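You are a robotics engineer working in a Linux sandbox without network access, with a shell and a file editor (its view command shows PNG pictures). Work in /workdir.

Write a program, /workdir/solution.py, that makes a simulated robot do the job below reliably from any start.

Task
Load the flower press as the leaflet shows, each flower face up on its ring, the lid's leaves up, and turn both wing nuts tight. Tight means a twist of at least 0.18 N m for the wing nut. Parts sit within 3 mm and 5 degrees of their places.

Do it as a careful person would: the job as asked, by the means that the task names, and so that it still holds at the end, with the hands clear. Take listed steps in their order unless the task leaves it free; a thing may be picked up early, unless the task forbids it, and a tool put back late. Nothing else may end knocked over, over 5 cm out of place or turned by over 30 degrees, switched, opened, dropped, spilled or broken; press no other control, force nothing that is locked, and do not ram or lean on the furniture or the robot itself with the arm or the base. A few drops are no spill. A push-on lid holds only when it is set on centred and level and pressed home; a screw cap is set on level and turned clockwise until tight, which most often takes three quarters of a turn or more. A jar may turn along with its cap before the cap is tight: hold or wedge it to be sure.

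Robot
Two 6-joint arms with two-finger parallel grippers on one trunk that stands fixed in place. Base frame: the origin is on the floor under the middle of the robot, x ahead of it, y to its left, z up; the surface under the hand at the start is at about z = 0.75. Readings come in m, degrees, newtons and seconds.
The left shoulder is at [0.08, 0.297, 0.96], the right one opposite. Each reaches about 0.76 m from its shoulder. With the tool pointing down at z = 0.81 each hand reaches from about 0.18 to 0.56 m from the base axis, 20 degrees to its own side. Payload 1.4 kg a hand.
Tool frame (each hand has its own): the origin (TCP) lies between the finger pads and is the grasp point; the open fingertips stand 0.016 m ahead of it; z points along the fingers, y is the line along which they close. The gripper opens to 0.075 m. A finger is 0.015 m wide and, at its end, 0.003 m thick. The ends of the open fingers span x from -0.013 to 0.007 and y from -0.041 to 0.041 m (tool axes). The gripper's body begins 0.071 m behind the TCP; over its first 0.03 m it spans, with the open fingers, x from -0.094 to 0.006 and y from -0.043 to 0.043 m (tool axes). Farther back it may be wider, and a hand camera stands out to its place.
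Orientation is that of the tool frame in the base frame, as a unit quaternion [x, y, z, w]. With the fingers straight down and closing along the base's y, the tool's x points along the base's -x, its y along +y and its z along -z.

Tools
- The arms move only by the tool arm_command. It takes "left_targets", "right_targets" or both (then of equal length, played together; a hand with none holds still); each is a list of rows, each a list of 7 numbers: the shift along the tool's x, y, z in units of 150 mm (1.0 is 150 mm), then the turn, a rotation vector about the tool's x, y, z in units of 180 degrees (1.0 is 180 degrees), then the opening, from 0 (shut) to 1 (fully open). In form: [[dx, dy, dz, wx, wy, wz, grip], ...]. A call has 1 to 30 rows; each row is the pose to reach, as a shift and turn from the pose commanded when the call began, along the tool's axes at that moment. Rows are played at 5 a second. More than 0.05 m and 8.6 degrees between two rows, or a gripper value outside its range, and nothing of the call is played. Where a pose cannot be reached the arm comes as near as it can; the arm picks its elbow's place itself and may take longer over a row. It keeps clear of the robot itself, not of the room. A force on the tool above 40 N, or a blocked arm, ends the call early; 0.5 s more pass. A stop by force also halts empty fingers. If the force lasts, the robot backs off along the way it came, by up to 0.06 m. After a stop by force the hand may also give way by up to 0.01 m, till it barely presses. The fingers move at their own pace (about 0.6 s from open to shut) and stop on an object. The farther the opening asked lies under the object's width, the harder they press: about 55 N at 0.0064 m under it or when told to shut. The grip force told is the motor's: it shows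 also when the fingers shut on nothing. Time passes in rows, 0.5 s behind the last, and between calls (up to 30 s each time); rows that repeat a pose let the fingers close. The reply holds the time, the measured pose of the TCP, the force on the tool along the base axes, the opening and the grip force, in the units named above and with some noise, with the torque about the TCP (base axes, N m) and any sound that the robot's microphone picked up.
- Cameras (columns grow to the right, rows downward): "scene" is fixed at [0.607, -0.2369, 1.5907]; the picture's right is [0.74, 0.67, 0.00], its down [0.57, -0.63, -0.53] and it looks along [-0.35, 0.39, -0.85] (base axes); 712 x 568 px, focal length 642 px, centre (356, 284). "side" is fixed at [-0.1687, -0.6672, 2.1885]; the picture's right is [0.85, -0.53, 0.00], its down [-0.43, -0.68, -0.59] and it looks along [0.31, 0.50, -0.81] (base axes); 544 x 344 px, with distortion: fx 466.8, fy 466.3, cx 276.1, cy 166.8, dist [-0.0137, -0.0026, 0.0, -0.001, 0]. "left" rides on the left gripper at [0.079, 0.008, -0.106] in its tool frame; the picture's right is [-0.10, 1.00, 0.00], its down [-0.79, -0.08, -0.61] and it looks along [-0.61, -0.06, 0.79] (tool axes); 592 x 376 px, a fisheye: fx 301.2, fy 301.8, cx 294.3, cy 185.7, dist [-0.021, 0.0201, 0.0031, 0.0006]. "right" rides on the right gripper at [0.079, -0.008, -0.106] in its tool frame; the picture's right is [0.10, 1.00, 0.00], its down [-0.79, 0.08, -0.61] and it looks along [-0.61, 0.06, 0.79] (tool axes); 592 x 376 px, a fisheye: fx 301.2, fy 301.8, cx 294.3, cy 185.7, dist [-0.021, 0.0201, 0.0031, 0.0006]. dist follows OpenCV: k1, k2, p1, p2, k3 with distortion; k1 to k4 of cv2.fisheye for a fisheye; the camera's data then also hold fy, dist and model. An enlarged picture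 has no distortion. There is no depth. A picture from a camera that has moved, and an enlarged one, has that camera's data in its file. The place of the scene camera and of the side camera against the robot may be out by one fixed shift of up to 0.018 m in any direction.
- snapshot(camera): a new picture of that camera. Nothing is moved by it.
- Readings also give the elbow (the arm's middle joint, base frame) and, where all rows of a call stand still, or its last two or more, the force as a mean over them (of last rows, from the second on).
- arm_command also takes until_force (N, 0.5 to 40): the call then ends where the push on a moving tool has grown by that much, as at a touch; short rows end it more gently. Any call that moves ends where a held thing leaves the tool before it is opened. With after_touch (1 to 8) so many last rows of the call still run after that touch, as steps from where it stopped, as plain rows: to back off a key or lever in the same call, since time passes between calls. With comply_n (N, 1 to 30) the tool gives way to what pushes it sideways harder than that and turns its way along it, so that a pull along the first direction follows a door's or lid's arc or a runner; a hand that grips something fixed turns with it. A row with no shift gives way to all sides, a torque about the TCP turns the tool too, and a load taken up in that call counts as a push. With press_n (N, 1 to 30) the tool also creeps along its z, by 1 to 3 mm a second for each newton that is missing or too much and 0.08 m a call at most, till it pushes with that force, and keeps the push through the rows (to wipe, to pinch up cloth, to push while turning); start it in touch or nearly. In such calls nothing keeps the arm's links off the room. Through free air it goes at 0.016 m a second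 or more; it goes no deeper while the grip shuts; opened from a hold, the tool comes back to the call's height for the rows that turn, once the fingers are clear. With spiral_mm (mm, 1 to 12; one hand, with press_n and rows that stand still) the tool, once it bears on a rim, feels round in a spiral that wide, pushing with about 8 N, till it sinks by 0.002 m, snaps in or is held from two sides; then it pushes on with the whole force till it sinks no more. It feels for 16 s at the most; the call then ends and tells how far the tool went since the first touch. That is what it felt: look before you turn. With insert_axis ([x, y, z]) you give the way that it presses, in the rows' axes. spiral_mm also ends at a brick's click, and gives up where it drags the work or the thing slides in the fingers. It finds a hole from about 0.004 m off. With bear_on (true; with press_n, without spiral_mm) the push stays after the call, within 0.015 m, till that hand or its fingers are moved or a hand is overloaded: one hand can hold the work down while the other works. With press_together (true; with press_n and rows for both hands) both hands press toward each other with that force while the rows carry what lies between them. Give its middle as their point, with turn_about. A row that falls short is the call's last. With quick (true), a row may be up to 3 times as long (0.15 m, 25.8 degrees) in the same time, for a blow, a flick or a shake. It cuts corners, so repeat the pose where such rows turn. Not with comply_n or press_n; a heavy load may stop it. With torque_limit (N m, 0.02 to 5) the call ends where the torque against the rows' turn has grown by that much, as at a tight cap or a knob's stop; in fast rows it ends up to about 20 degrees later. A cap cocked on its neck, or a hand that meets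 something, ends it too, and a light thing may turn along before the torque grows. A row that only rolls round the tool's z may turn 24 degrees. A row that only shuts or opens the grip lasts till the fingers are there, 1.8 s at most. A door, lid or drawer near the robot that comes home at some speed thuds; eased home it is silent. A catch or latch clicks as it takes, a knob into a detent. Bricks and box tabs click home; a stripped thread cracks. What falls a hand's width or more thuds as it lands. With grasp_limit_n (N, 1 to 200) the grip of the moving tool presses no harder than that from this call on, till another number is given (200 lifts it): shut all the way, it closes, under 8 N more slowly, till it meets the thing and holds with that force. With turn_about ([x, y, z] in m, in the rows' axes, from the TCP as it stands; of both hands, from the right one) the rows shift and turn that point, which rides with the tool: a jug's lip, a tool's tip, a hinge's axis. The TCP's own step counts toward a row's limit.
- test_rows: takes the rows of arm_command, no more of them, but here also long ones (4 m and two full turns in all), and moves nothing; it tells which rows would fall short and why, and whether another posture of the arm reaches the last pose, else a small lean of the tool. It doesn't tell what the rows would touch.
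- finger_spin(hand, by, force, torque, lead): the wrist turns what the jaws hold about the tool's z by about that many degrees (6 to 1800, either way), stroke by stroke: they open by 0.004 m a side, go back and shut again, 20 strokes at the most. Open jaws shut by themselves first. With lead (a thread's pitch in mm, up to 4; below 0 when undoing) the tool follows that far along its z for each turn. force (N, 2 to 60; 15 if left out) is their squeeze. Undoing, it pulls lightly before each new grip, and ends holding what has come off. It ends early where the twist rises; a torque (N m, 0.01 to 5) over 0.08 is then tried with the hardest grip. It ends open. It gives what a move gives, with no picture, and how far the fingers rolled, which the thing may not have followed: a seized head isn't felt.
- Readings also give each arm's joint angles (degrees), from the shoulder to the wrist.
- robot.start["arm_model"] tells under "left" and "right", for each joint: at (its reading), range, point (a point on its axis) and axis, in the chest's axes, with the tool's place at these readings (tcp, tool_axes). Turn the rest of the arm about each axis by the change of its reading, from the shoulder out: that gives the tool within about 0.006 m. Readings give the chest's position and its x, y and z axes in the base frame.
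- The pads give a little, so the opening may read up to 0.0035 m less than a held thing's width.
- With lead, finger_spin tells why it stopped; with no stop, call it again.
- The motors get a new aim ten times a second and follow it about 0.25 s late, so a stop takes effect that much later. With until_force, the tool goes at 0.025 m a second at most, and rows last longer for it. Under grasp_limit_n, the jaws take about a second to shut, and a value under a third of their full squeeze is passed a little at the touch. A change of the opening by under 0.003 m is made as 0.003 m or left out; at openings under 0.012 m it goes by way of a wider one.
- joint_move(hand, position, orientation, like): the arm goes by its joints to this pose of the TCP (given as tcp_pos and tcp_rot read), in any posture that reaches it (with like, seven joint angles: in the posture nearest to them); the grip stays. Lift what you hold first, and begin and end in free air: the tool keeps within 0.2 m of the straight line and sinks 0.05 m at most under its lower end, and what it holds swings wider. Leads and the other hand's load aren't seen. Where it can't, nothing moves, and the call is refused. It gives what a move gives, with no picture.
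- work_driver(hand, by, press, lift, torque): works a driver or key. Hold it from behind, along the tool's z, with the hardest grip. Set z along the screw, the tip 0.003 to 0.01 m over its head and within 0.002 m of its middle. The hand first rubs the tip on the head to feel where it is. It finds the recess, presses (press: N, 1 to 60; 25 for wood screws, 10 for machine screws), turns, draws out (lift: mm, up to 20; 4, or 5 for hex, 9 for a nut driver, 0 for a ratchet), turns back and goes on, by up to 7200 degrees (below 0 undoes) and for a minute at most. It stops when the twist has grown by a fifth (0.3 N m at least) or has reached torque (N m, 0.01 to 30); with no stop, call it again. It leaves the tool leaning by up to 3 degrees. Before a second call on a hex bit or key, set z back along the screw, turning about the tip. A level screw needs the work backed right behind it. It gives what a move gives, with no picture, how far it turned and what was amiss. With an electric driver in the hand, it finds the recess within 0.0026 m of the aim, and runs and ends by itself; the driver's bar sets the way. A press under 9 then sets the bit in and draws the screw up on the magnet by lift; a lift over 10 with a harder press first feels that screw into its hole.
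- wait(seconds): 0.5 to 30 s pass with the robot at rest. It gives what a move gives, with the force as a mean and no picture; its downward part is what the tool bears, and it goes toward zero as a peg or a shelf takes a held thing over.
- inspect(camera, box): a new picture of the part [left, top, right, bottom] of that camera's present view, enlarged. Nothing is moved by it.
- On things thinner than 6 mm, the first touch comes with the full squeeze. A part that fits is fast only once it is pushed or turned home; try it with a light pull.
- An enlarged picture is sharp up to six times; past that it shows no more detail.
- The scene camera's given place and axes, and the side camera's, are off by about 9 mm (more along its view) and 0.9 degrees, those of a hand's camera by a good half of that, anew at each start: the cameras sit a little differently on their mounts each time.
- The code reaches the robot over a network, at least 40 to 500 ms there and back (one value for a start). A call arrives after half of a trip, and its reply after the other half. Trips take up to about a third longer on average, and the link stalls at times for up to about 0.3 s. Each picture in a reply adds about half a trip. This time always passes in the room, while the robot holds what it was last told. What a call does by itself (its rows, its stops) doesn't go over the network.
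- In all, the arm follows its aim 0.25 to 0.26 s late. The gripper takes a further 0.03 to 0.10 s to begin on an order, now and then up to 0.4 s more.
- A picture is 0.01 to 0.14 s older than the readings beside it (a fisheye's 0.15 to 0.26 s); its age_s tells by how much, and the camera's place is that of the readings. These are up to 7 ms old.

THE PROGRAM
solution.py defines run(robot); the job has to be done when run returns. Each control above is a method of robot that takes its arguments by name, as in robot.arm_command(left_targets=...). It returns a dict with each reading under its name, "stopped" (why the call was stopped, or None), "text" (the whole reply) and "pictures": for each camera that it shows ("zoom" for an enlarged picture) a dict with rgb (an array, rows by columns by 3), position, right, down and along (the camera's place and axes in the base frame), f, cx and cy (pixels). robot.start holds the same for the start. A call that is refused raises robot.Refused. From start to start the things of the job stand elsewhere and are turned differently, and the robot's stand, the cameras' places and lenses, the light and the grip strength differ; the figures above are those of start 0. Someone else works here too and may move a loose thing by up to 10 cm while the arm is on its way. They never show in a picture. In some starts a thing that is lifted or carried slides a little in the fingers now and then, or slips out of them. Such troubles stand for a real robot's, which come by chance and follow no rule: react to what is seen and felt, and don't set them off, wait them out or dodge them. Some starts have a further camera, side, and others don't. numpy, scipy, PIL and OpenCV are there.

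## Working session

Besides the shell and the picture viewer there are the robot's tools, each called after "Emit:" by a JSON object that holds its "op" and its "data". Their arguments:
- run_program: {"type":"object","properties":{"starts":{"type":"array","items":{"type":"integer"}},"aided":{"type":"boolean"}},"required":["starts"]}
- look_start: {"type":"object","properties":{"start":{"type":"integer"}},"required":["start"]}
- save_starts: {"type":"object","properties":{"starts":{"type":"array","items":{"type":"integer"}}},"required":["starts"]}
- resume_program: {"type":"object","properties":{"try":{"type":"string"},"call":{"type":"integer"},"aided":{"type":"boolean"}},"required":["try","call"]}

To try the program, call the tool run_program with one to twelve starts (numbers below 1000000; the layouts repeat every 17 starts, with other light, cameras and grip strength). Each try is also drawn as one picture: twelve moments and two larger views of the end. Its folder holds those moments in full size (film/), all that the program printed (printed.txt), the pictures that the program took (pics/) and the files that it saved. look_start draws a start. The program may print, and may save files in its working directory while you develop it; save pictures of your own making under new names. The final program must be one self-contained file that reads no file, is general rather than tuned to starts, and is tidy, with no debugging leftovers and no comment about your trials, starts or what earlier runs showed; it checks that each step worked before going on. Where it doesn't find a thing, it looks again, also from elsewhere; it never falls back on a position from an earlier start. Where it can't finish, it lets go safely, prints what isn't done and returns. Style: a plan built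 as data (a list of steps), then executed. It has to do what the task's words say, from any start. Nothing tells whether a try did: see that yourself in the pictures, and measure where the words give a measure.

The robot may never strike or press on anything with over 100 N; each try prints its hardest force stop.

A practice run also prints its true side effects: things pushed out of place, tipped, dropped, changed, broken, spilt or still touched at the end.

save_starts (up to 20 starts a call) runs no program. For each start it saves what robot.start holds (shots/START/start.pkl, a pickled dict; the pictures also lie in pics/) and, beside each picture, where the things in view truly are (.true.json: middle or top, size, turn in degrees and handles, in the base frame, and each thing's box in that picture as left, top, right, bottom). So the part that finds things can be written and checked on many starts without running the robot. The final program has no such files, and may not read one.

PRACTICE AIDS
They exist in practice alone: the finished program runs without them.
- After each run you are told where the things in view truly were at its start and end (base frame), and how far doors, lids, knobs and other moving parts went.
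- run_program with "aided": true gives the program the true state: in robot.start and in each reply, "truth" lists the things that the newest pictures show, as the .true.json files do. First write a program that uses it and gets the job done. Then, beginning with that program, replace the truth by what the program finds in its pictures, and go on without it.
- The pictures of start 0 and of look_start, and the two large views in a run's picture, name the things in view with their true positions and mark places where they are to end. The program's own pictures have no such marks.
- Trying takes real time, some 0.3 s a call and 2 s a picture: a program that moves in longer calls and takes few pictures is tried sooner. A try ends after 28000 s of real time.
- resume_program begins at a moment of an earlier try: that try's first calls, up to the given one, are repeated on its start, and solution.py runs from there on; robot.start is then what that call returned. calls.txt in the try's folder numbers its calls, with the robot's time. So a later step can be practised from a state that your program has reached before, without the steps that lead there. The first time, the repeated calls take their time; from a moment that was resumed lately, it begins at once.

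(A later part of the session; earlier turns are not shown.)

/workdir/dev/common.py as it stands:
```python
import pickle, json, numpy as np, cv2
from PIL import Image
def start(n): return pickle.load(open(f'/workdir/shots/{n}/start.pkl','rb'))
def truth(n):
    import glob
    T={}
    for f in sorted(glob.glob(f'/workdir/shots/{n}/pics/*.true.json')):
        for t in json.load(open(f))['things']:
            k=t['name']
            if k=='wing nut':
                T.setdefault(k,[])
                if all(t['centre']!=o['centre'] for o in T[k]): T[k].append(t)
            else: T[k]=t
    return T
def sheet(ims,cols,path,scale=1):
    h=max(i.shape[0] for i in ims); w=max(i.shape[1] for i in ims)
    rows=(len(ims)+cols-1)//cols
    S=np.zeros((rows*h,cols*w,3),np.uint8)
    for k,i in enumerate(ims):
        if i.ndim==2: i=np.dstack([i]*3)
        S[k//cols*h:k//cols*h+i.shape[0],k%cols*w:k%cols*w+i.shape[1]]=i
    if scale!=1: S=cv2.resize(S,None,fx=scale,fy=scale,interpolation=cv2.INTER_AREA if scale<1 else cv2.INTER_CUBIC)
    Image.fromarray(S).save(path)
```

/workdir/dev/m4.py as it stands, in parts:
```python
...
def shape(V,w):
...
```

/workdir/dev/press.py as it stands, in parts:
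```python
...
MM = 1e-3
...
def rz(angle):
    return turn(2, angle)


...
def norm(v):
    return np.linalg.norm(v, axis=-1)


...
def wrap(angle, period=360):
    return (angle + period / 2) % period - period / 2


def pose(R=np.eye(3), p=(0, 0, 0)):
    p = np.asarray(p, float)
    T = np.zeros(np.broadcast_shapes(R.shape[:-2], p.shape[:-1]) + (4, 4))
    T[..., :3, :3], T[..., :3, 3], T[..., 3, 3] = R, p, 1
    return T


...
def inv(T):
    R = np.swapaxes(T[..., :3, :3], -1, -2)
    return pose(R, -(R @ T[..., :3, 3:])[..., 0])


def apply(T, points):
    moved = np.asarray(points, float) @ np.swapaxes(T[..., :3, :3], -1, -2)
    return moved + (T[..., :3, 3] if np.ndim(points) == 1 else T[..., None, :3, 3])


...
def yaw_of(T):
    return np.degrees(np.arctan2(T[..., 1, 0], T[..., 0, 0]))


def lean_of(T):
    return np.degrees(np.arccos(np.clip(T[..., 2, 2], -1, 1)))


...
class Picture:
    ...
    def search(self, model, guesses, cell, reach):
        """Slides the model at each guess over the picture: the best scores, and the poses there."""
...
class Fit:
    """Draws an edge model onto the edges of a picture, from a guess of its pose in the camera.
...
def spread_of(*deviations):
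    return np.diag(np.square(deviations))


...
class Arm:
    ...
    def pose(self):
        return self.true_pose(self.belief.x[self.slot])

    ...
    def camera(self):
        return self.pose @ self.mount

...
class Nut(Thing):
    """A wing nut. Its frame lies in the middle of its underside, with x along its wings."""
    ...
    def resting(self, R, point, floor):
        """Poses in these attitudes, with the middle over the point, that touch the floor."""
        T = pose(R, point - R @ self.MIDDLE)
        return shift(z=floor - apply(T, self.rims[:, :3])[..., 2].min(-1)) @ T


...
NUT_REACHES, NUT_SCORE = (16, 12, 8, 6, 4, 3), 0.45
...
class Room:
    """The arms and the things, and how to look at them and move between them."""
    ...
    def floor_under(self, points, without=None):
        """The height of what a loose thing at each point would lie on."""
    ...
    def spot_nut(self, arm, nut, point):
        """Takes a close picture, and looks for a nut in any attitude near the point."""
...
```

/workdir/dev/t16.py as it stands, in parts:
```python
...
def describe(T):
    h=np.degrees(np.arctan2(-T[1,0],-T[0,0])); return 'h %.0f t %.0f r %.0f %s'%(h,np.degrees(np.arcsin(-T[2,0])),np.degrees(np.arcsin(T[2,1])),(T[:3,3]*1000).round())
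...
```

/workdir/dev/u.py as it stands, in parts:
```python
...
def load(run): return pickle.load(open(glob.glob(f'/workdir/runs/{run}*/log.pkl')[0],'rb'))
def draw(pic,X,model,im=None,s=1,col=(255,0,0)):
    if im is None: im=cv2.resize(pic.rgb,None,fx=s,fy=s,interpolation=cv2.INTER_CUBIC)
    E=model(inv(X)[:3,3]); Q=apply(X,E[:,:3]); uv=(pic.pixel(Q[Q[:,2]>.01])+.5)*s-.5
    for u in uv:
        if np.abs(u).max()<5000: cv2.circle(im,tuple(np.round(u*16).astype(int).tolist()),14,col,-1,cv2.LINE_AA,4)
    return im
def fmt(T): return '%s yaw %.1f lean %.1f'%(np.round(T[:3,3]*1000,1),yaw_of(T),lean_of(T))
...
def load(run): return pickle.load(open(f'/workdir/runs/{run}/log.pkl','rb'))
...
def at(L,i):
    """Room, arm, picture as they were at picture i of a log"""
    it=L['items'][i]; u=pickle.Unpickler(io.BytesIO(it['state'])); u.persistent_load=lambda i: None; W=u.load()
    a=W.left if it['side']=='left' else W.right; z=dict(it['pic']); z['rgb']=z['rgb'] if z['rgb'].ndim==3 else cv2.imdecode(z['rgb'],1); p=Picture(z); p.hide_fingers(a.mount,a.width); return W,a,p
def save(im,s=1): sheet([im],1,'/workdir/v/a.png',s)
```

```bash
cd /workdir && for r in 41 43 47; do echo == $r; awk '/MARK 10/{f=1} f' runs/030_start$r/trace.txt | cut -c1-200 | head -32; done
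```

```text
== 41
MARK 10 call 203
pic 47 call 205 t 386.0 left confirm take creep [ 0.76  0.36 -0.41 -0.04  0.12  0.04]
   nut score 0.77 match 0.93 seen 1.00 [ 1.78 -0.27  0.77 -0.21 -0.41  0.09]
   surprise 5.7 
   settle (0.0015,) [[0.1, -0.7, -0.0]] [ 0.15  0.23 -0.08] F [ 0.7  0.8 -0.3]
pic 48 call 210 t 393.9 left see_load sl creep [ 0.6   0.83 -0.02 -0.01  0.03  0.11]
   nut score 0.69 match 0.89 seen 0.87 [ 0.25 -0.43 -1.53 -0.72 -0.96  1.42]
   load wing nut w 32.9 [ 0.25 -0.43 -1.53 -0.72 -0.96  1.42]
   settle (0.003,) [[-0.9, 1.0, -0.1]] [-0.27  0.08  0.1 ] F [ 2.8 -3.6 -0.7]
pic 49 call 217 t 408.9 left spot_nut follow_leads creep [ 0.65 -0.03  0.26 -0.03  0.14 -0.04]
   nut score 0.63 match 0.66 seen 1.00 
   surprise 0.0 
pic 50 call 219 t 420.0 left confirm take creep [ 0.3   0.82  0.51 -0.12 -0.01 -0.  ]
   nut score 0.52 match 0.77 seen 1.00 [ 1.16 -2.37 -3.98 -2.2  -5.42 -0.95]
   surprise 36.3 
   settle (0.0015,) [[-0.6, 0.1, -2.4]] [0.04 0.17 0.2 ] F [-0.4  0.5 -0.5]
   call 223 STOP stopped in row 3 (left hand): the held thing left the tool; the commanded pose is now the measured one
t 428 c 223 Trouble (stand the left wing nut up): the wing nut has slipped out of the fingers.
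pic 51 call 227 t 433.6 left spot_nut follow_leads creep [-1.09  0.37 -0.09 -0.    0.    0.06]
   nut score 0.04 match 0.11 seen 0.92 
pic 52 call 229 t 443.1 left scan locate creep [ 0.48  0.2   0.58 -0.07 -0.08 -0.03]
   fit board match 0.98 marked 1.00 seen 0.30 [-0.41 -2.99 -0.52 -0.   -0.37 -0.13]
   surprise 0.4 
   fit base match 0.86 marked 1.00 seen 1.00 [-0.13 -1.02  1.05 -0.61 -0.36 -0.31]
   surprise 3.3 
pic 53 call 231 t 446.6 left spot_nut follow_leads creep [ 0.6  -0.31  0.46 -0.11  0.15  0.07]
   nut score 0.05 match 0.10 seen 1.00 
pic 54 call 233 t 453.5 left scan locate creep [ 0.56 -0.05  0.97 -0.06 -0.11  0.09]
   fit board match 0.97 marked 1.00 seen 0.15 [ 0.37 -0.02  0.18 -0.02 -0.06  0.14]
   fit base match 0.83 marked 1.00 seen 0.13 [-2.88  4.44  0.74  0.16  0.02 -0.24]
pic 55 call 235 t 456.6 left spot_nut follow_leads creep [ 0.88 -0.44  0.51  0.01  0.06  0.08]
   nut score 0.02 match 0.04 seen 1.00 
== 43
MARK 10 call 191
pic 45 call 193 t 396.3 left confirm take creep [-0.48 -0.78 -0.03  0.01  0.13  0.06]
   nut score 0.75 match 0.95 seen 1.00 [0.77 0.19 1.47 0.43 0.33 0.35]
   surprise 5.2 
   settle (0.0015,) [[1.0, -0.4, 0.2]] [ 0.08 -0.09 -0.08] F [-1.3 -0.5  1.6]
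pic 46 call 198 t 405.0 left see_load sl creep [-0.63 -0.67  0.36 -0.07  0.07  0.01]
   nut score 0.67 match 0.90 seen 0.91 [-0.3  -0.99 -0.27 -0.92  1.13  0.05]
   load wing nut w 33.3 [-0.3  -0.99 -0.27 -0.92  1.13  0.05]
   settle (0.003,) [[-0.4, 0.7, 0.1]] [ 0.04  0.19 -0.01] F [0.  0.  0.5]
pic 47 call 205 t 422.2 left spot_nut follow_leads creep [-0.38 -0.5  -0.02 -0.    0.11  0.1 ]
   nut score 0.37 match 0.47 seen 1.00 
pic 48 call 207 t 431.8 left scan locate creep [-0.46  0.3   0.24 -0.05  0.04  0.2 ]
   fit board match 1.00 marked 1.00 seen 0.27 [-0.72  0.15  0.11  0.25  0.1  -0.09]
   surprise 1.4 
   fit base match 1.00 marked 1.00 seen 0.22 [ 0.53  1.56  0.53 -0.06  0.   -0.37]
pic 49 call 209 t 435.2 left spot_nut follow_leads creep [-0.74 -0.35  0.21  0.04  0.11  0.1 ]
   nut score 0.20 match 0.26 seen 1.00 
pic 50 call 212 t 446.3 right spot_nut follow_leads creep [-0.28  0.24 -0.41  0.03  0.01  0.16]
   nut score 0.27 match 0.39 seen 1.00 
pic 51 call 215 t 457.7 left scan locate creep [-0.69 -0.    0.16 -0.02 -0.09  0.23]
   fit board match 1.00 marked 1.00 seen 0.28 [-0.5   0.1  -0.18  0.17  0.07 -0.16]
   surprise 0.8 
   fit base match 0.98 marked 1.00 seen 0.17 [ 0.15  1.2  -0.63 -0.03  0.05 -0.22]
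pic 52 call 218 t 464.0 right spot_nut follow_leads creep [-0.19  0.55 -0.49  0.06  0.07  0.07]
   nut score 0.25 match 0.37 seen 1.00 
pic 53 call 221 t 474.1 left scan locate creep [-0.25  0.03  0.09  0.04 -0.04  0.09]
   fit board match 1.00 marked 1.00 seen 0.18 [ 0.37  0.01  0.12  0.01 -0.05 -0.2 ]
   surprise 1.3 
   fit base match 0.84 marked 0.87 seen 0.75 [-0.78 -1.27  0.68 -1.19  0.01 -0.23]
   surprise 7.0 
pic 54 call 223 t 478.0 left spot_nut follow_leads creep [ 0.04  0.35  0.17  0.02 -0.07  0.08]
   nut score 0.20 match 0.18 seen 1.00 
== 47
MARK 10 call 152
pic 41 call 154 t 305.7 left confirm take creep [-0.95 -0.77  0.36  0.08  0.07  0.02]
   nut score 0.68 match 0.75 seen 1.00 [-0.47 -2.26  0.43  0.79  0.01 -1.32]
   surprise 6.9 
   settle (0.0015,) [[0.6, -0.2, 0.6]] [ 0.02 -0.28  0.05] F [0.2 0.  1.2]
pic 42 call 159 t 314.0 left see_load sl creep [-1.11 -0.58  0.25  0.04  0.08  0.03]
   nut score 0.54 match 0.80 seen 0.79 [ 2.17  5.9   3.05 14.95 -8.6  -3.84]
   load wing nut w 14.6 [ 2.17  5.9   3.05 14.95 -8.6  -3.84]
   settle (0.003,) [[0.1, 0.6, 1.8], [0.6, -0.3, 0.4]] [-0.23  0.24  0.04] F [ 0.4 -0.7 -0.5]
pic 43 call 167 t 332.3 left spot_nut follow_leads creep [-0.48  0.8   0.39 -0.02 -0.08  0.06]
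   nut score 0.73 match 0.76 seen 1.00 
   surprise 0.0 
pic 44 call 169 t 342.6 left confirm take creep [-1.56  0.33 -0.17  0.1  -0.05 -0.15]
   nut score 0.68 match 0.76 seen 1.00 [-0.42 -0.05  0.08  0.41  0.21  1.41]
   surprise 1.0 
   settle (0.0015,) [[2.5, -0.5, 1.4], [0.6, -0.6, 1.3]] [-0.27 -0.1   0.07] F [-2.5  1.9  1. ]
pic 45 call 175 t 351.7 left see_load sl creep [-0.93 -0.11  0.66  0.01  0.06 -0.02]
   nut score 0.60 match 0.74 seen 0.90 [-0.39  0.05 -1.73 -0.25  0.56  2.22]
   load wing nut w 32.8 [-0.39  0.05 -1.73 -0.25  0.56  2.22]
   call 176 STOP stopped in row 13 (left hand): the held thing left the tool; the commanded pose is now the measured one
t 358 c 176 Trouble (stand the left wing nut up): the wing nut has slipped out of the fingers.
pic 46 call 180 t 363.3 left spot_nut follow_leads creep [-0.24  0.83  0.45  0.03 -0.14 -0.02]
   nut score 0.06 match 0.03 seen 1.00 
pic 47 call 182 t 371.8 left scan locate creep [-0.49  0.41  0.35 -0.01  0.    0.01]
   fit board match 0.98 marked 1.00 seen 0.46 [ 1.2   0.08 -0.85 -0.09 -0.06  0.05]
   surprise 3.9 
   fit base match 0.95 marked 1.00 seen 0.63 [-0.05  1.28 -0.03  0.12 -0.    0.15]
   surprise 2.8 
pic 48 call 184 t 375.4 left spot_nut follow_leads creep [ 0.29  0.93  0.48  0.04 -0.12 -0.01]
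   nut score 0.60 match 0.70 seen 1.00 
   surprise 0.5 
t 375 c 184 Done: stand the left wing nut up.
```

```bash
cd /workdir/dev && cat > t17.py <<'E'
from u import *
import hook,t16,sys
ims=[]; cache={}
for s in sys.argv[1:]:
    run,i=s.split(':'); i=int(i); run=run.replace('_','_start')
    if run not in cache: cache={run:load(run)}
    L=cache[run]; W,a,p=at(L,i); it=L['items'][i]
    im=p.rgb.copy()
    if 'nutfit' in it:
        im=draw(p,it['nutfit'],W.nuts[0].edges); print(s,it['tag'],fmt(a.camera@it['nutfit']),[(x['centre'],x['yaw'],x.get('tilt')) for x in it['truth'] or [] if 'nut' in x['name']],t16.describe(a.pose))
    ims.append(cv2.resize(im,(592,round(592*im.shape[0]/im.shape[1]))))
sheet(ims,3 if len(ims)>4 else 2,'/workdir/v/a.png',0.75 if len(ims)>4 else 1)
E
grep -a -n 'spot_nut' -A1 ../runs/030_start45/trace.txt | cut -c1-100| head; python3 t17.py 030_41:48 030_41:49 030_41:50 030_41:51 030_43:46 030_43:47
```

```text
60:pic 6 call 16 t 43.7 right spot_nut follow_leads creep [ 0.34  0.11 -0.68  0.08 -0.01 -0.03]
61-   nut score 0.77 match 0.81 seen 1.00 
--
63:pic 7 call 19 t 54.7 right spot_nut follow_leads creep [ 0.96 -0.06 -0.08 -0.15 -0.05  0.01]
64-   nut score 0.30 match 0.33 seen 1.00 
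--
72:pic 9 call 24 t 66.1 right spot_nut follow_leads creep [ 0.09 -0.28 -0.21 -0.03  0.02  0.01]
73-   nut score 0.34 match 0.34 seen 1.00 
74:pic 10 call 26 t 72.5 right spot_nut follow_leads creep [ 0.46 -0.35 -0.23  0.03  0.06 -0.02]
75-   nut score 0.29 match 0.33 seen 1.00 
030_41:48 see_load [417.  145.6 782.1] yaw -145.6 lean 111.5 [([0.635, 0.135, 0.762], 125.0, 136), ([0.41, 0.15, 0.779], -146.0, 111)] h -55 t 45 r 0 [406. 161. 789.]
030_41:49 spot_nut [478.  133.1 762.7] yaw 165.2 lean 6.2 [([0.635, 0.135, 0.762], 125.0, 136), ([0.474, 0.131, 0.769], 165.0, 0)] h -105 t -12 r -0 [451.  94. 838.]
030_41:50 confirm [477.9 135.4 758.5] yaw 164.2 lean 0.4 [([0.635, 0.135, 0.762], 125.0, 136), ([0.474, 0.131, 0.769], 165.0, 0)] h -15 t 38 r -0 [472. 136. 805.]
030_41:51 spot_nut [460.  135.6 770.9] yaw 19.3 lean 157.4 [([0.635, 0.135, 0.762], 125.0, 136), ([0.504, 0.159, 0.835], -145.0, 53)] h 45 t -12 r -9 [517. 175. 838.]
030_43:46 see_load [293.  194.3 782.1] yaw 154.4 lean 111.4 [([0.536, -0.067, 0.762], 159.0, 136), ([0.283, 0.202, 0.78], 154.0, 111)] h 65 t -25 r 0 [299. 207. 792.]
030_43:47 spot_nut [328.7 201.6 775. ] yaw -32.8 lean 162.5 [([0.536, -0.067, 0.762], 159.0, 136), ([0.313, 0.199, 0.769], 138.0, 0)] h 45 t -12 r -0 [377. 248. 828.]
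```

View /workdir/v/a.png

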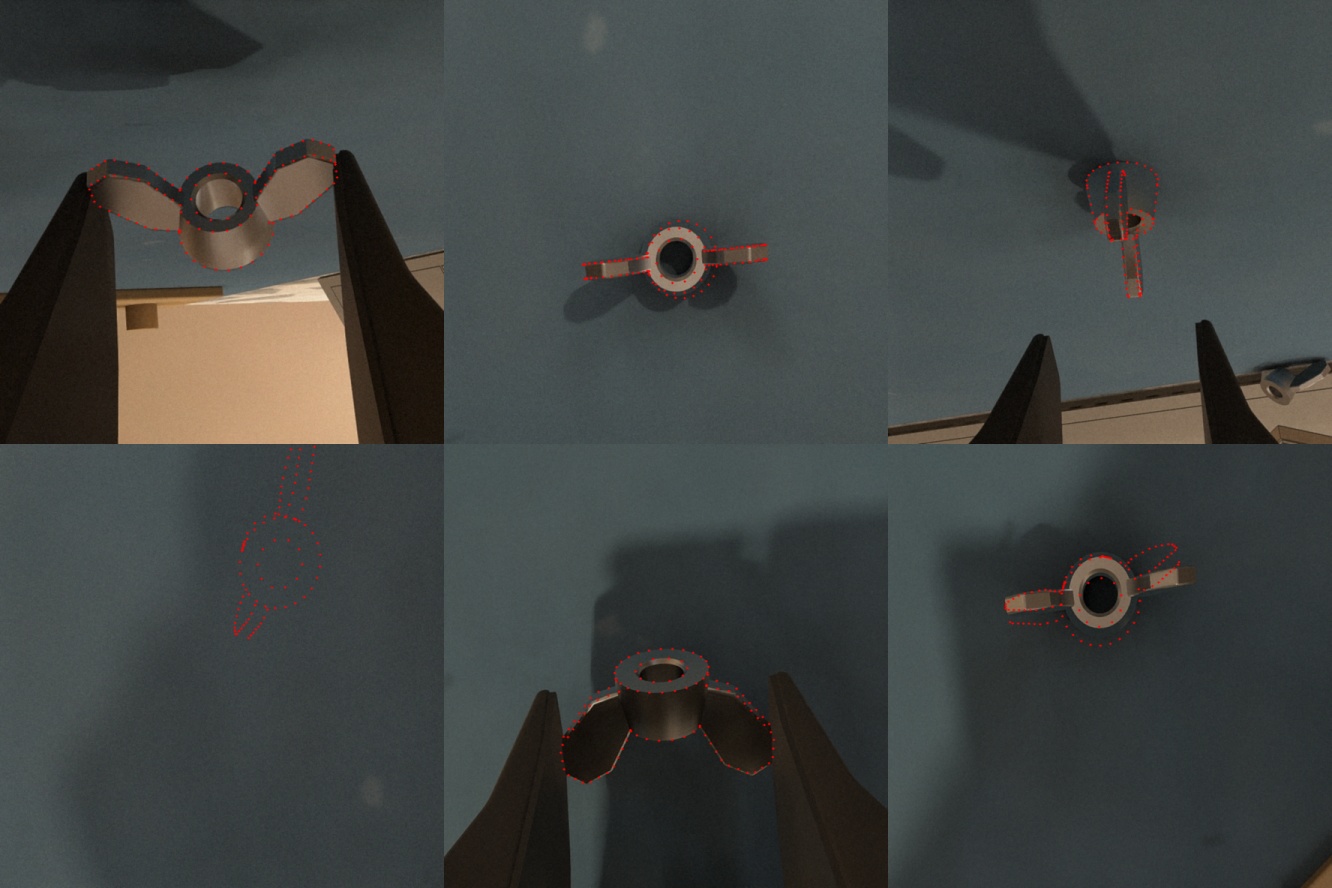

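```bash
cd /workdir/dev && cat > mkset.py <<'E'
from u import *
import hook,sys,os
out=pickle.load(open('nutset.pkl','rb')) if os.path.exists('nutset.pkl') else {}
for d in sorted(glob.glob('/workdir/runs/%s_start*'%sys.argv[1])):
    run=os.path.basename(d); L=load(run); blanks=0
    for i,it in enumerate(L['items']):
        if it['tag']!='spot_nut' or not it['truth']: continue
        W,a,p=at(L,i); point=W.blanks[-1]
        near=[x for x in it['truth'] if 'nut' in x['name'] and norm(np.array(x['centre'][:2])-point[:2])<.035]
        if not near:
            blanks+=1
            if blanks>6: continue
        out[run,i]=dict(it,near=near)
    print(run,len(out))
pickle.dump(out,open('nutset.pkl','wb'))
E
python3 mkset.py 030; ls -la nutset.pkl
cat > t20.py <<'E'
from u import *
import hook,sys,time,press
hook.trace=lambda *a:0
S=pickle.load(open('nutset.pkl','rb')); keys=list(S)
if len(sys.argv)>1: keys=eval(sys.argv[1])
SC=[0]; _m=Room.match_nut
def mn(*a,**k):
    r=_m(*a,**k); SC[0]=r[1]; return r
Room.match_nut=mn
t0=time.time(); neg=[]
for key in keys:
    it=S[key]; W,a,p=at(dict(items=[it]),0); a.picture=lambda *x:p; point=W.blanks[-1]
    nut=[n for n in W.nuts if not n.known][0]
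    ok=W.spot_nut(a,nut,point)
    if it['near']:
        x=it['near'][0]; d=''
        if ok: d='d %s yaw %.0f lean %.0f'%(((nut.middle-x['centre'])*1000).round(1),wrap(yaw_of(nut.pose)-x['yaw'],180),lean_of(nut.pose))
        print(key,'t%d'%x['tilt'],'off %.0f'%(norm(np.array(x['centre'][:2])-point[:2])*1000),'%.2f'%SC[0],d or 'MISSED')
    else: neg.append((round(SC[0],2),key) if ok or SC[0]>.36 else round(SC[0],2))
print([n if isinstance(n,tuple) else float(n) for n in neg],'%.1f s each'%((time.time()-t0)/len(keys)))
E
python3 t20.py
```

```text
030_start36 5
030_start37 9
030_start41 21
030_start42 27
030_start43 40
030_start44 45
030_start45 52
030_start46 55
030_start47 63
030_start49 72
030_start50 76
030_start57 84
-rw-r--r-- 1 agent agent 47471687 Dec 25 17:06 nutset.pkl
('030_start36', 6) t112 off 8 0.66 d [-5.  -3.4  0.1] yaw -0 lean 112
('030_start36', 7) t112 off 11 0.57 d [-3.9 -1.3  0.3] yaw 1 lean 111
('030_start36', 41) t0 off 13 0.62 d [-3.2 -2.9 -0.1] yaw -1 lean 0
('030_start36', 44) t0 off 2 0.69 d [-3.5 -1.1 -1.8] yaw -0 lean 6
('030_start36', 47) t0 off 5 0.60 d [-4.9 -3.5 -0.1] yaw -0 lean 0
('030_start37', 6) t112 off 11 0.71 d [10.4 -2.9  0.2] yaw -0 lean 112
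('030_start37', 7) t112 off 11 0.75 d [11.3 -2.4  0.1] yaw -0 lean 112
('030_start37', 41) t0 off 15 0.70 d [12.9 -1.2 -0.1] yaw -0 lean 0
('030_start37', 44) t0 off 17 0.59 d [10.6 -4.1 -0.2] yaw -0 lean 0
('030_start41', 7) t136 off 10 0.66 d [3.4 2.6 3. ] yaw 0 lean 137
('030_start41', 8) t112 off 2 0.69 d [ 2.4  4.  -0. ] yaw 0 lean 112
('030_start41', 49) t0 off 13 0.63 d [3.2 2.7 3.4] yaw 0 lean 6
('030_start41', 151) t52 off 33 0.04 MISSED
('030_start41', 202) t51 off 35 0.03 MISSED
('030_start41', 237) t136 off 35 0.27 MISSED
('030_start42', 6) t133 off 14 0.66 d [-0.2  0.6  0.2] yaw -1 lean 133
('030_start42', 7) t112 off 4 0.66 d [0.2 1.3 0.1] yaw -0 lean 112
('030_start42', 41) t132 off 1 0.67 d [ 2.   1.1 -0.9] yaw -0 lean 133
('030_start42', 43) t132 off 2 0.69 d [ 1.9  1.3 -0.5] yaw 0 lean 132
('030_start42', 45) t132 off 2 0.68 d [ 2.   1.5 -0. ] yaw 1 lean 132
('030_start42', 47) t132 off 2 0.69 d [ 1.8  1.4 -0. ] yaw 0 lean 132
('030_start43', 6) t112 off 19 0.75 d [13.3  0.4  0. ] yaw -0 lean 112
('030_start43', 7) t136 off 17 0.67 d [15.1  3.5  1.8] yaw 0 lean 136
('030_start43', 47) t0 off 21 0.37 MISSED
('030_start43', 99) t0 off 21 0.66 d [14.1  0.2 -0.1] yaw -0 lean 0
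('030_start43', 102) t101 off 26 0.74 d [15.2  0.5 -0.5] yaw -0 lean 100
('030_start43', 105) t0 off 15 0.65 d [15.8  1.4 -0.1] yaw 0 lean 0
('030_start43', 108) t0 off 17 0.67 d [15.3  0.1 -0.1] yaw -0 lean 0
('030_start44', 6) t120 off 12 0.67 d [ 1.5 -3.6  0.6] yaw 0 lean 120
('030_start44', 7) t112 off 6 0.73 d [ 0.3 -4.3 -0.1] yaw -0 lean 112
('030_start44', 63) t0 off 8 0.65 d [ 1.5 -3.4 -0.2] yaw 0 lean 0
('030_start44', 66) t101 off 5 0.73 d [ 0.2 -3.  -1.3] yaw 0 lean 101
('030_start44', 69) t0 off 5 0.71 d [ 1.4 -2.3 -0.1] yaw -1 lean 0
('030_start45', 6) t112 off 8 0.77 d [7.4 3.2 0. ] yaw 0 lean 112
('030_start45', 14) t148 off 10 0.46 d [ 4.3  0.6 -3.9] yaw -6 lean 162
('030_start46', 6) t123 off 15 0.75 d [-8.7  0.5 -1.8] yaw 0 lean 124
('030_start46', 8) t90 off 16 0.60 d [-7.2 -2.5  2.1] yaw -1 lean 90
('030_start47', 7) t123 off 6 0.58 d [-0.4  2.2  0. ] yaw -1 lean 123
('030_start47', 8) t112 off 6 0.70 d [0.3 3.3 0.1] yaw 0 lean 112
('030_start47', 43) t101 off 5 0.73 d [1.3 4.1 0.1] yaw 0 lean 101
('030_start47', 48) t0 off 2 0.60 d [ 0.3  3.8 -0.2] yaw -0 lean 0
('030_start47', 51) t101 off 2 0.68 d [ 0.4  2.3 -0.4] yaw -0 lean 101
('030_start47', 54) t0 off 4 0.65 d [ 0.7  2.2 -0.2] yaw -0 lean 0
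('030_start49', 6) t112 off 4 0.71 d [-5.2  0.5  0.1] yaw -0 lean 112
('030_start49', 13) t141 off 10 0.70 d [ 4.2 -0.1  5.2] yaw -0 lean 141
('030_start49', 54) t0 off 4 0.58 d [-5.1  0.3 -0.1] yaw -1 lean 1
('030_start49', 56) t140 off 4 0.66 d [-13.3   0.9  -7.1] yaw -0 lean 141
('030_start50', 6) t112 off 5 0.65 d [-7.3 -3.8  0. ] yaw -1 lean 112
('030_start50', 9) t112 off 7 0.75 d [-7.9 -2.7  0. ] yaw -0 lean 112
('030_start57', 6) t112 off 6 0.77 d [ 8.7  2.9 -0. ] yaw 0 lean 113
('030_start57', 7) t112 off 10 0.64 d [ 7.9 -0.4  0.2] yaw 0 lean 112
('030_start57', 39) t112 off 9 0.77 d [8.6 2.6 0. ] yaw 0 lean 112
('030_start57', 42) t0 off 14 0.62 d [ 9.2  3.5 -0.1] yaw 0 lean 0
('030_start57', 45) t101 off 8 0.70 d [ 8.2  0.8 -0.1] yaw -0 lean 100
('030_start57', 48) t0 off 8 0.66 d [8.  0.9 2.8] yaw 1 lean 6
('030_start57', 51) t0 off 9 0.71 d [7.1 0.7 1.3] yaw 0 lean 5
('030_start57', 54) t0 off 9 0.65 d [ 8.4  1.2 -0.1] yaw 1 lean 0
[0.28, 0.04, 0.05, 0.02, 0.27, 0.31, 0.2, 0.27, 0.25, 0.2, 0.2, 0.2, 0.3, 0.34, 0.29, 0.25, 0.3, 0.33, 0.27, 0.06, 0.32, 0.28, 0.27, 0.32, 0.32, 0.34, (np.float64(0.39), ('030_start50', 8))] 4.0 s each
```

```bash
cd /workdir/dev && cat > t21.py <<'E'
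from u import *
import hook,sys,t16
S=pickle.load(open('nutset.pkl','rb'))
for key,it in S.items():
    if it['near'] and key[1]>30:
        W,a,p=at(dict(items=[it]),0); nut=[n for n in W.nuts if not n.known][0]
        if nut.last_seen is not None:
            hs=[b for b in W.arms if b.hold is not None]
            low=apply(nut.last_seen,nut.rims[:,:3])[:,2].min()
            print(key,'->t',it['near'][0]['tilt'],'released lean %.0f low %.1f'%(lean_of(nut.last_seen),low*1000-759),'hold',(apply(a.hold,Nut.MIDDLE)*1000).round(1) if a.hold is not None else None)
E
python3 t21.py
```

```text
('030_start36', 41) ->t 0 released lean 33 low 1.1 hold [ 1.4 -0.2 14.8]
('030_start36', 44) ->t 0 released lean 17 low 0.3 hold [-1.   0.2 15. ]
('030_start36', 47) ->t 0 released lean 3 low 0.8 hold [-1.   0.2 15. ]
('030_start37', 41) ->t 0 released lean 17 low -0.0 hold [-0.9 -0.2 13.5]
('030_start37', 44) ->t 0 released lean 22 low -0.7 hold [-3.3  0.1 13.9]
('030_start41', 49) ->t 0 released lean 33 low 0.3 hold [ 1.  -0.1 14.1]
('030_start41', 151) ->t 52 released lean 2 low 9.6 hold [3.8 0.  6.7]
('030_start41', 202) ->t 51 released lean 2 low 9.6 hold [3.8 0.  6.7]
('030_start41', 237) ->t 136 released lean 2 low 9.6 hold [3.8 0.  6.7]
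('030_start42', 41) ->t 132 released lean 133 low -9.5 hold [-14.7   0.9 -10.9]
('030_start42', 43) ->t 132 released lean 133 low -9.2 hold [-14.7   0.9 -10.9]
('030_start42', 45) ->t 132 released lean 132 low -9.2 hold [-14.7   0.9 -10.9]
('030_start42', 47) ->t 132 released lean 132 low -9.3 hold [-14.7   0.9 -10.9]
('030_start43', 47) ->t 0 released lean 33 low 0.5 hold [-1.5 -0.1 13.8]
('030_start43', 99) ->t 0 released lean 33 low 0.5 hold [-1.5 -0.1 13.8]
('030_start43', 102) ->t 101 released lean 115 low 2.5 hold [-1.5 -0.1 13.8]
('030_start43', 105) ->t 0 released lean 22 low 0.3 hold [ 1.6 -0.2 12.2]
('030_start43', 108) ->t 0 released lean 1 low -0.8 hold [ 1.6 -0.2 12.2]
('030_start44', 63) ->t 0 released lean 20 low -1.2 hold [0.4 0.  2.5]
('030_start44', 66) ->t 101 released lean 114 low -0.9 hold [-15.5   0.5  15.4]
('030_start44', 69) ->t 0 released lean 23 low -1.8 hold [-2.8  0.  12.7]
('030_start47', 43) ->t 101 released lean 129 low 1.2 hold [-3.2  4.  13.1]
('030_start47', 48) ->t 0 released lean 42 low 14.0 hold [ 3.  -0.4 14.2]
('030_start47', 51) ->t 101 released lean 111 low 0.9 hold [ 3.6 -0.2  9.8]
('030_start47', 54) ->t 0 released lean 17 low -0.9 hold [-1.7 -0.1 13.8]
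('030_start49', 54) ->t 0 released lean 24 low -0.6 hold [-13.4  -0.1  -5.5]
('030_start49', 56) ->t 140 released lean 141 low -3.7 hold [-1.5 -0.  14.3]
('030_start57', 39) ->t 112 released lean 98 low 1.3 hold [-0.3 -0.  -0.5]
('030_start57', 42) ->t 0 released lean 27 low 0.5 hold [ 2.  -0.2 13.3]
('030_start57', 45) ->t 101 released lean 111 low 2.1 hold [-7.7 -0.2 11.5]
('030_start57', 48) ->t 0 released lean 29 low 0.8 hold [ 1.2 -0.1 12.8]
('030_start57', 51) ->t 0 released lean 3 low 0.0 hold [-4.9  0.1  6.8]
('030_start57', 54) ->t 0 released lean 2 low 1.6 hold [-0.6 -0.1  7.7]
```

```bash
cd /workdir/dev && cat > t22.py <<'E'
from u import *
import hook,sys,t16
S=pickle.load(open('nutset.pkl','rb'))
it=S['030_start43',47]; W,a,p=at(dict(items=[it]),0); nut=W.nuts[0]; point=W.blanks[-1]
G=inv(a.camera)@nut.resting(rz(np.arange(0,180,8)),point,W.floor_under(point))
sc,P=p.search(nut.edges,G,.6*MM,.018); print(sc.round(2)); ims=[]
g=P[sc.argmax()]; ims.append(draw(p,g,nut.edges))
for sp,reaches in ((spread_of(*[.003]*3,8,8,8),NUT_REACHES),(spread_of(*[.003]*3,1,1,8),NUT_REACHES),(spread_of(*[.003]*3,1,1,8),(8,6,4,3))):
    f=Fit(p,nut.edges,g,sp,reaches,0); print(fmt(a.camera@f.pose),f.match,p.search(nut.edges,f.pose[None],.3*MM,.4*MM)[0]); ims.append(draw(p,f.pose,nut.edges))
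it=S['030_start45',14]; W,a,p=at(dict(items=[it]),0); ims.append(draw(p,it['nutfit'],nut.edges))
it=S['030_start50',8]; W,a,p=at(dict(items=[it]),0); ims.append(draw(p,it['nutfit'],nut.edges))
sheet(ims,3,'/workdir/v/a.png',.75)
E
python3 t22.py
```

```text
[0.52 0.56 0.55 0.56 0.55 0.54 0.56 0.55 0.54 0.53 0.53 0.52 0.52 0.5  0.49 0.54 0.64 0.62 0.59 0.56 0.53 0.5  0.51]
[326.1 198.8 753.7] yaw 127.1 lean 4.2 0.3387096774193548 [0.36]
[325.8 199.6 753.6] yaw 130.3 lean 0.3 0.3050847457627119 [0.34]
[326.6 199.8 754.5] yaw 127.7 lean 0.2 0.2457627118644068 [0.36]
```

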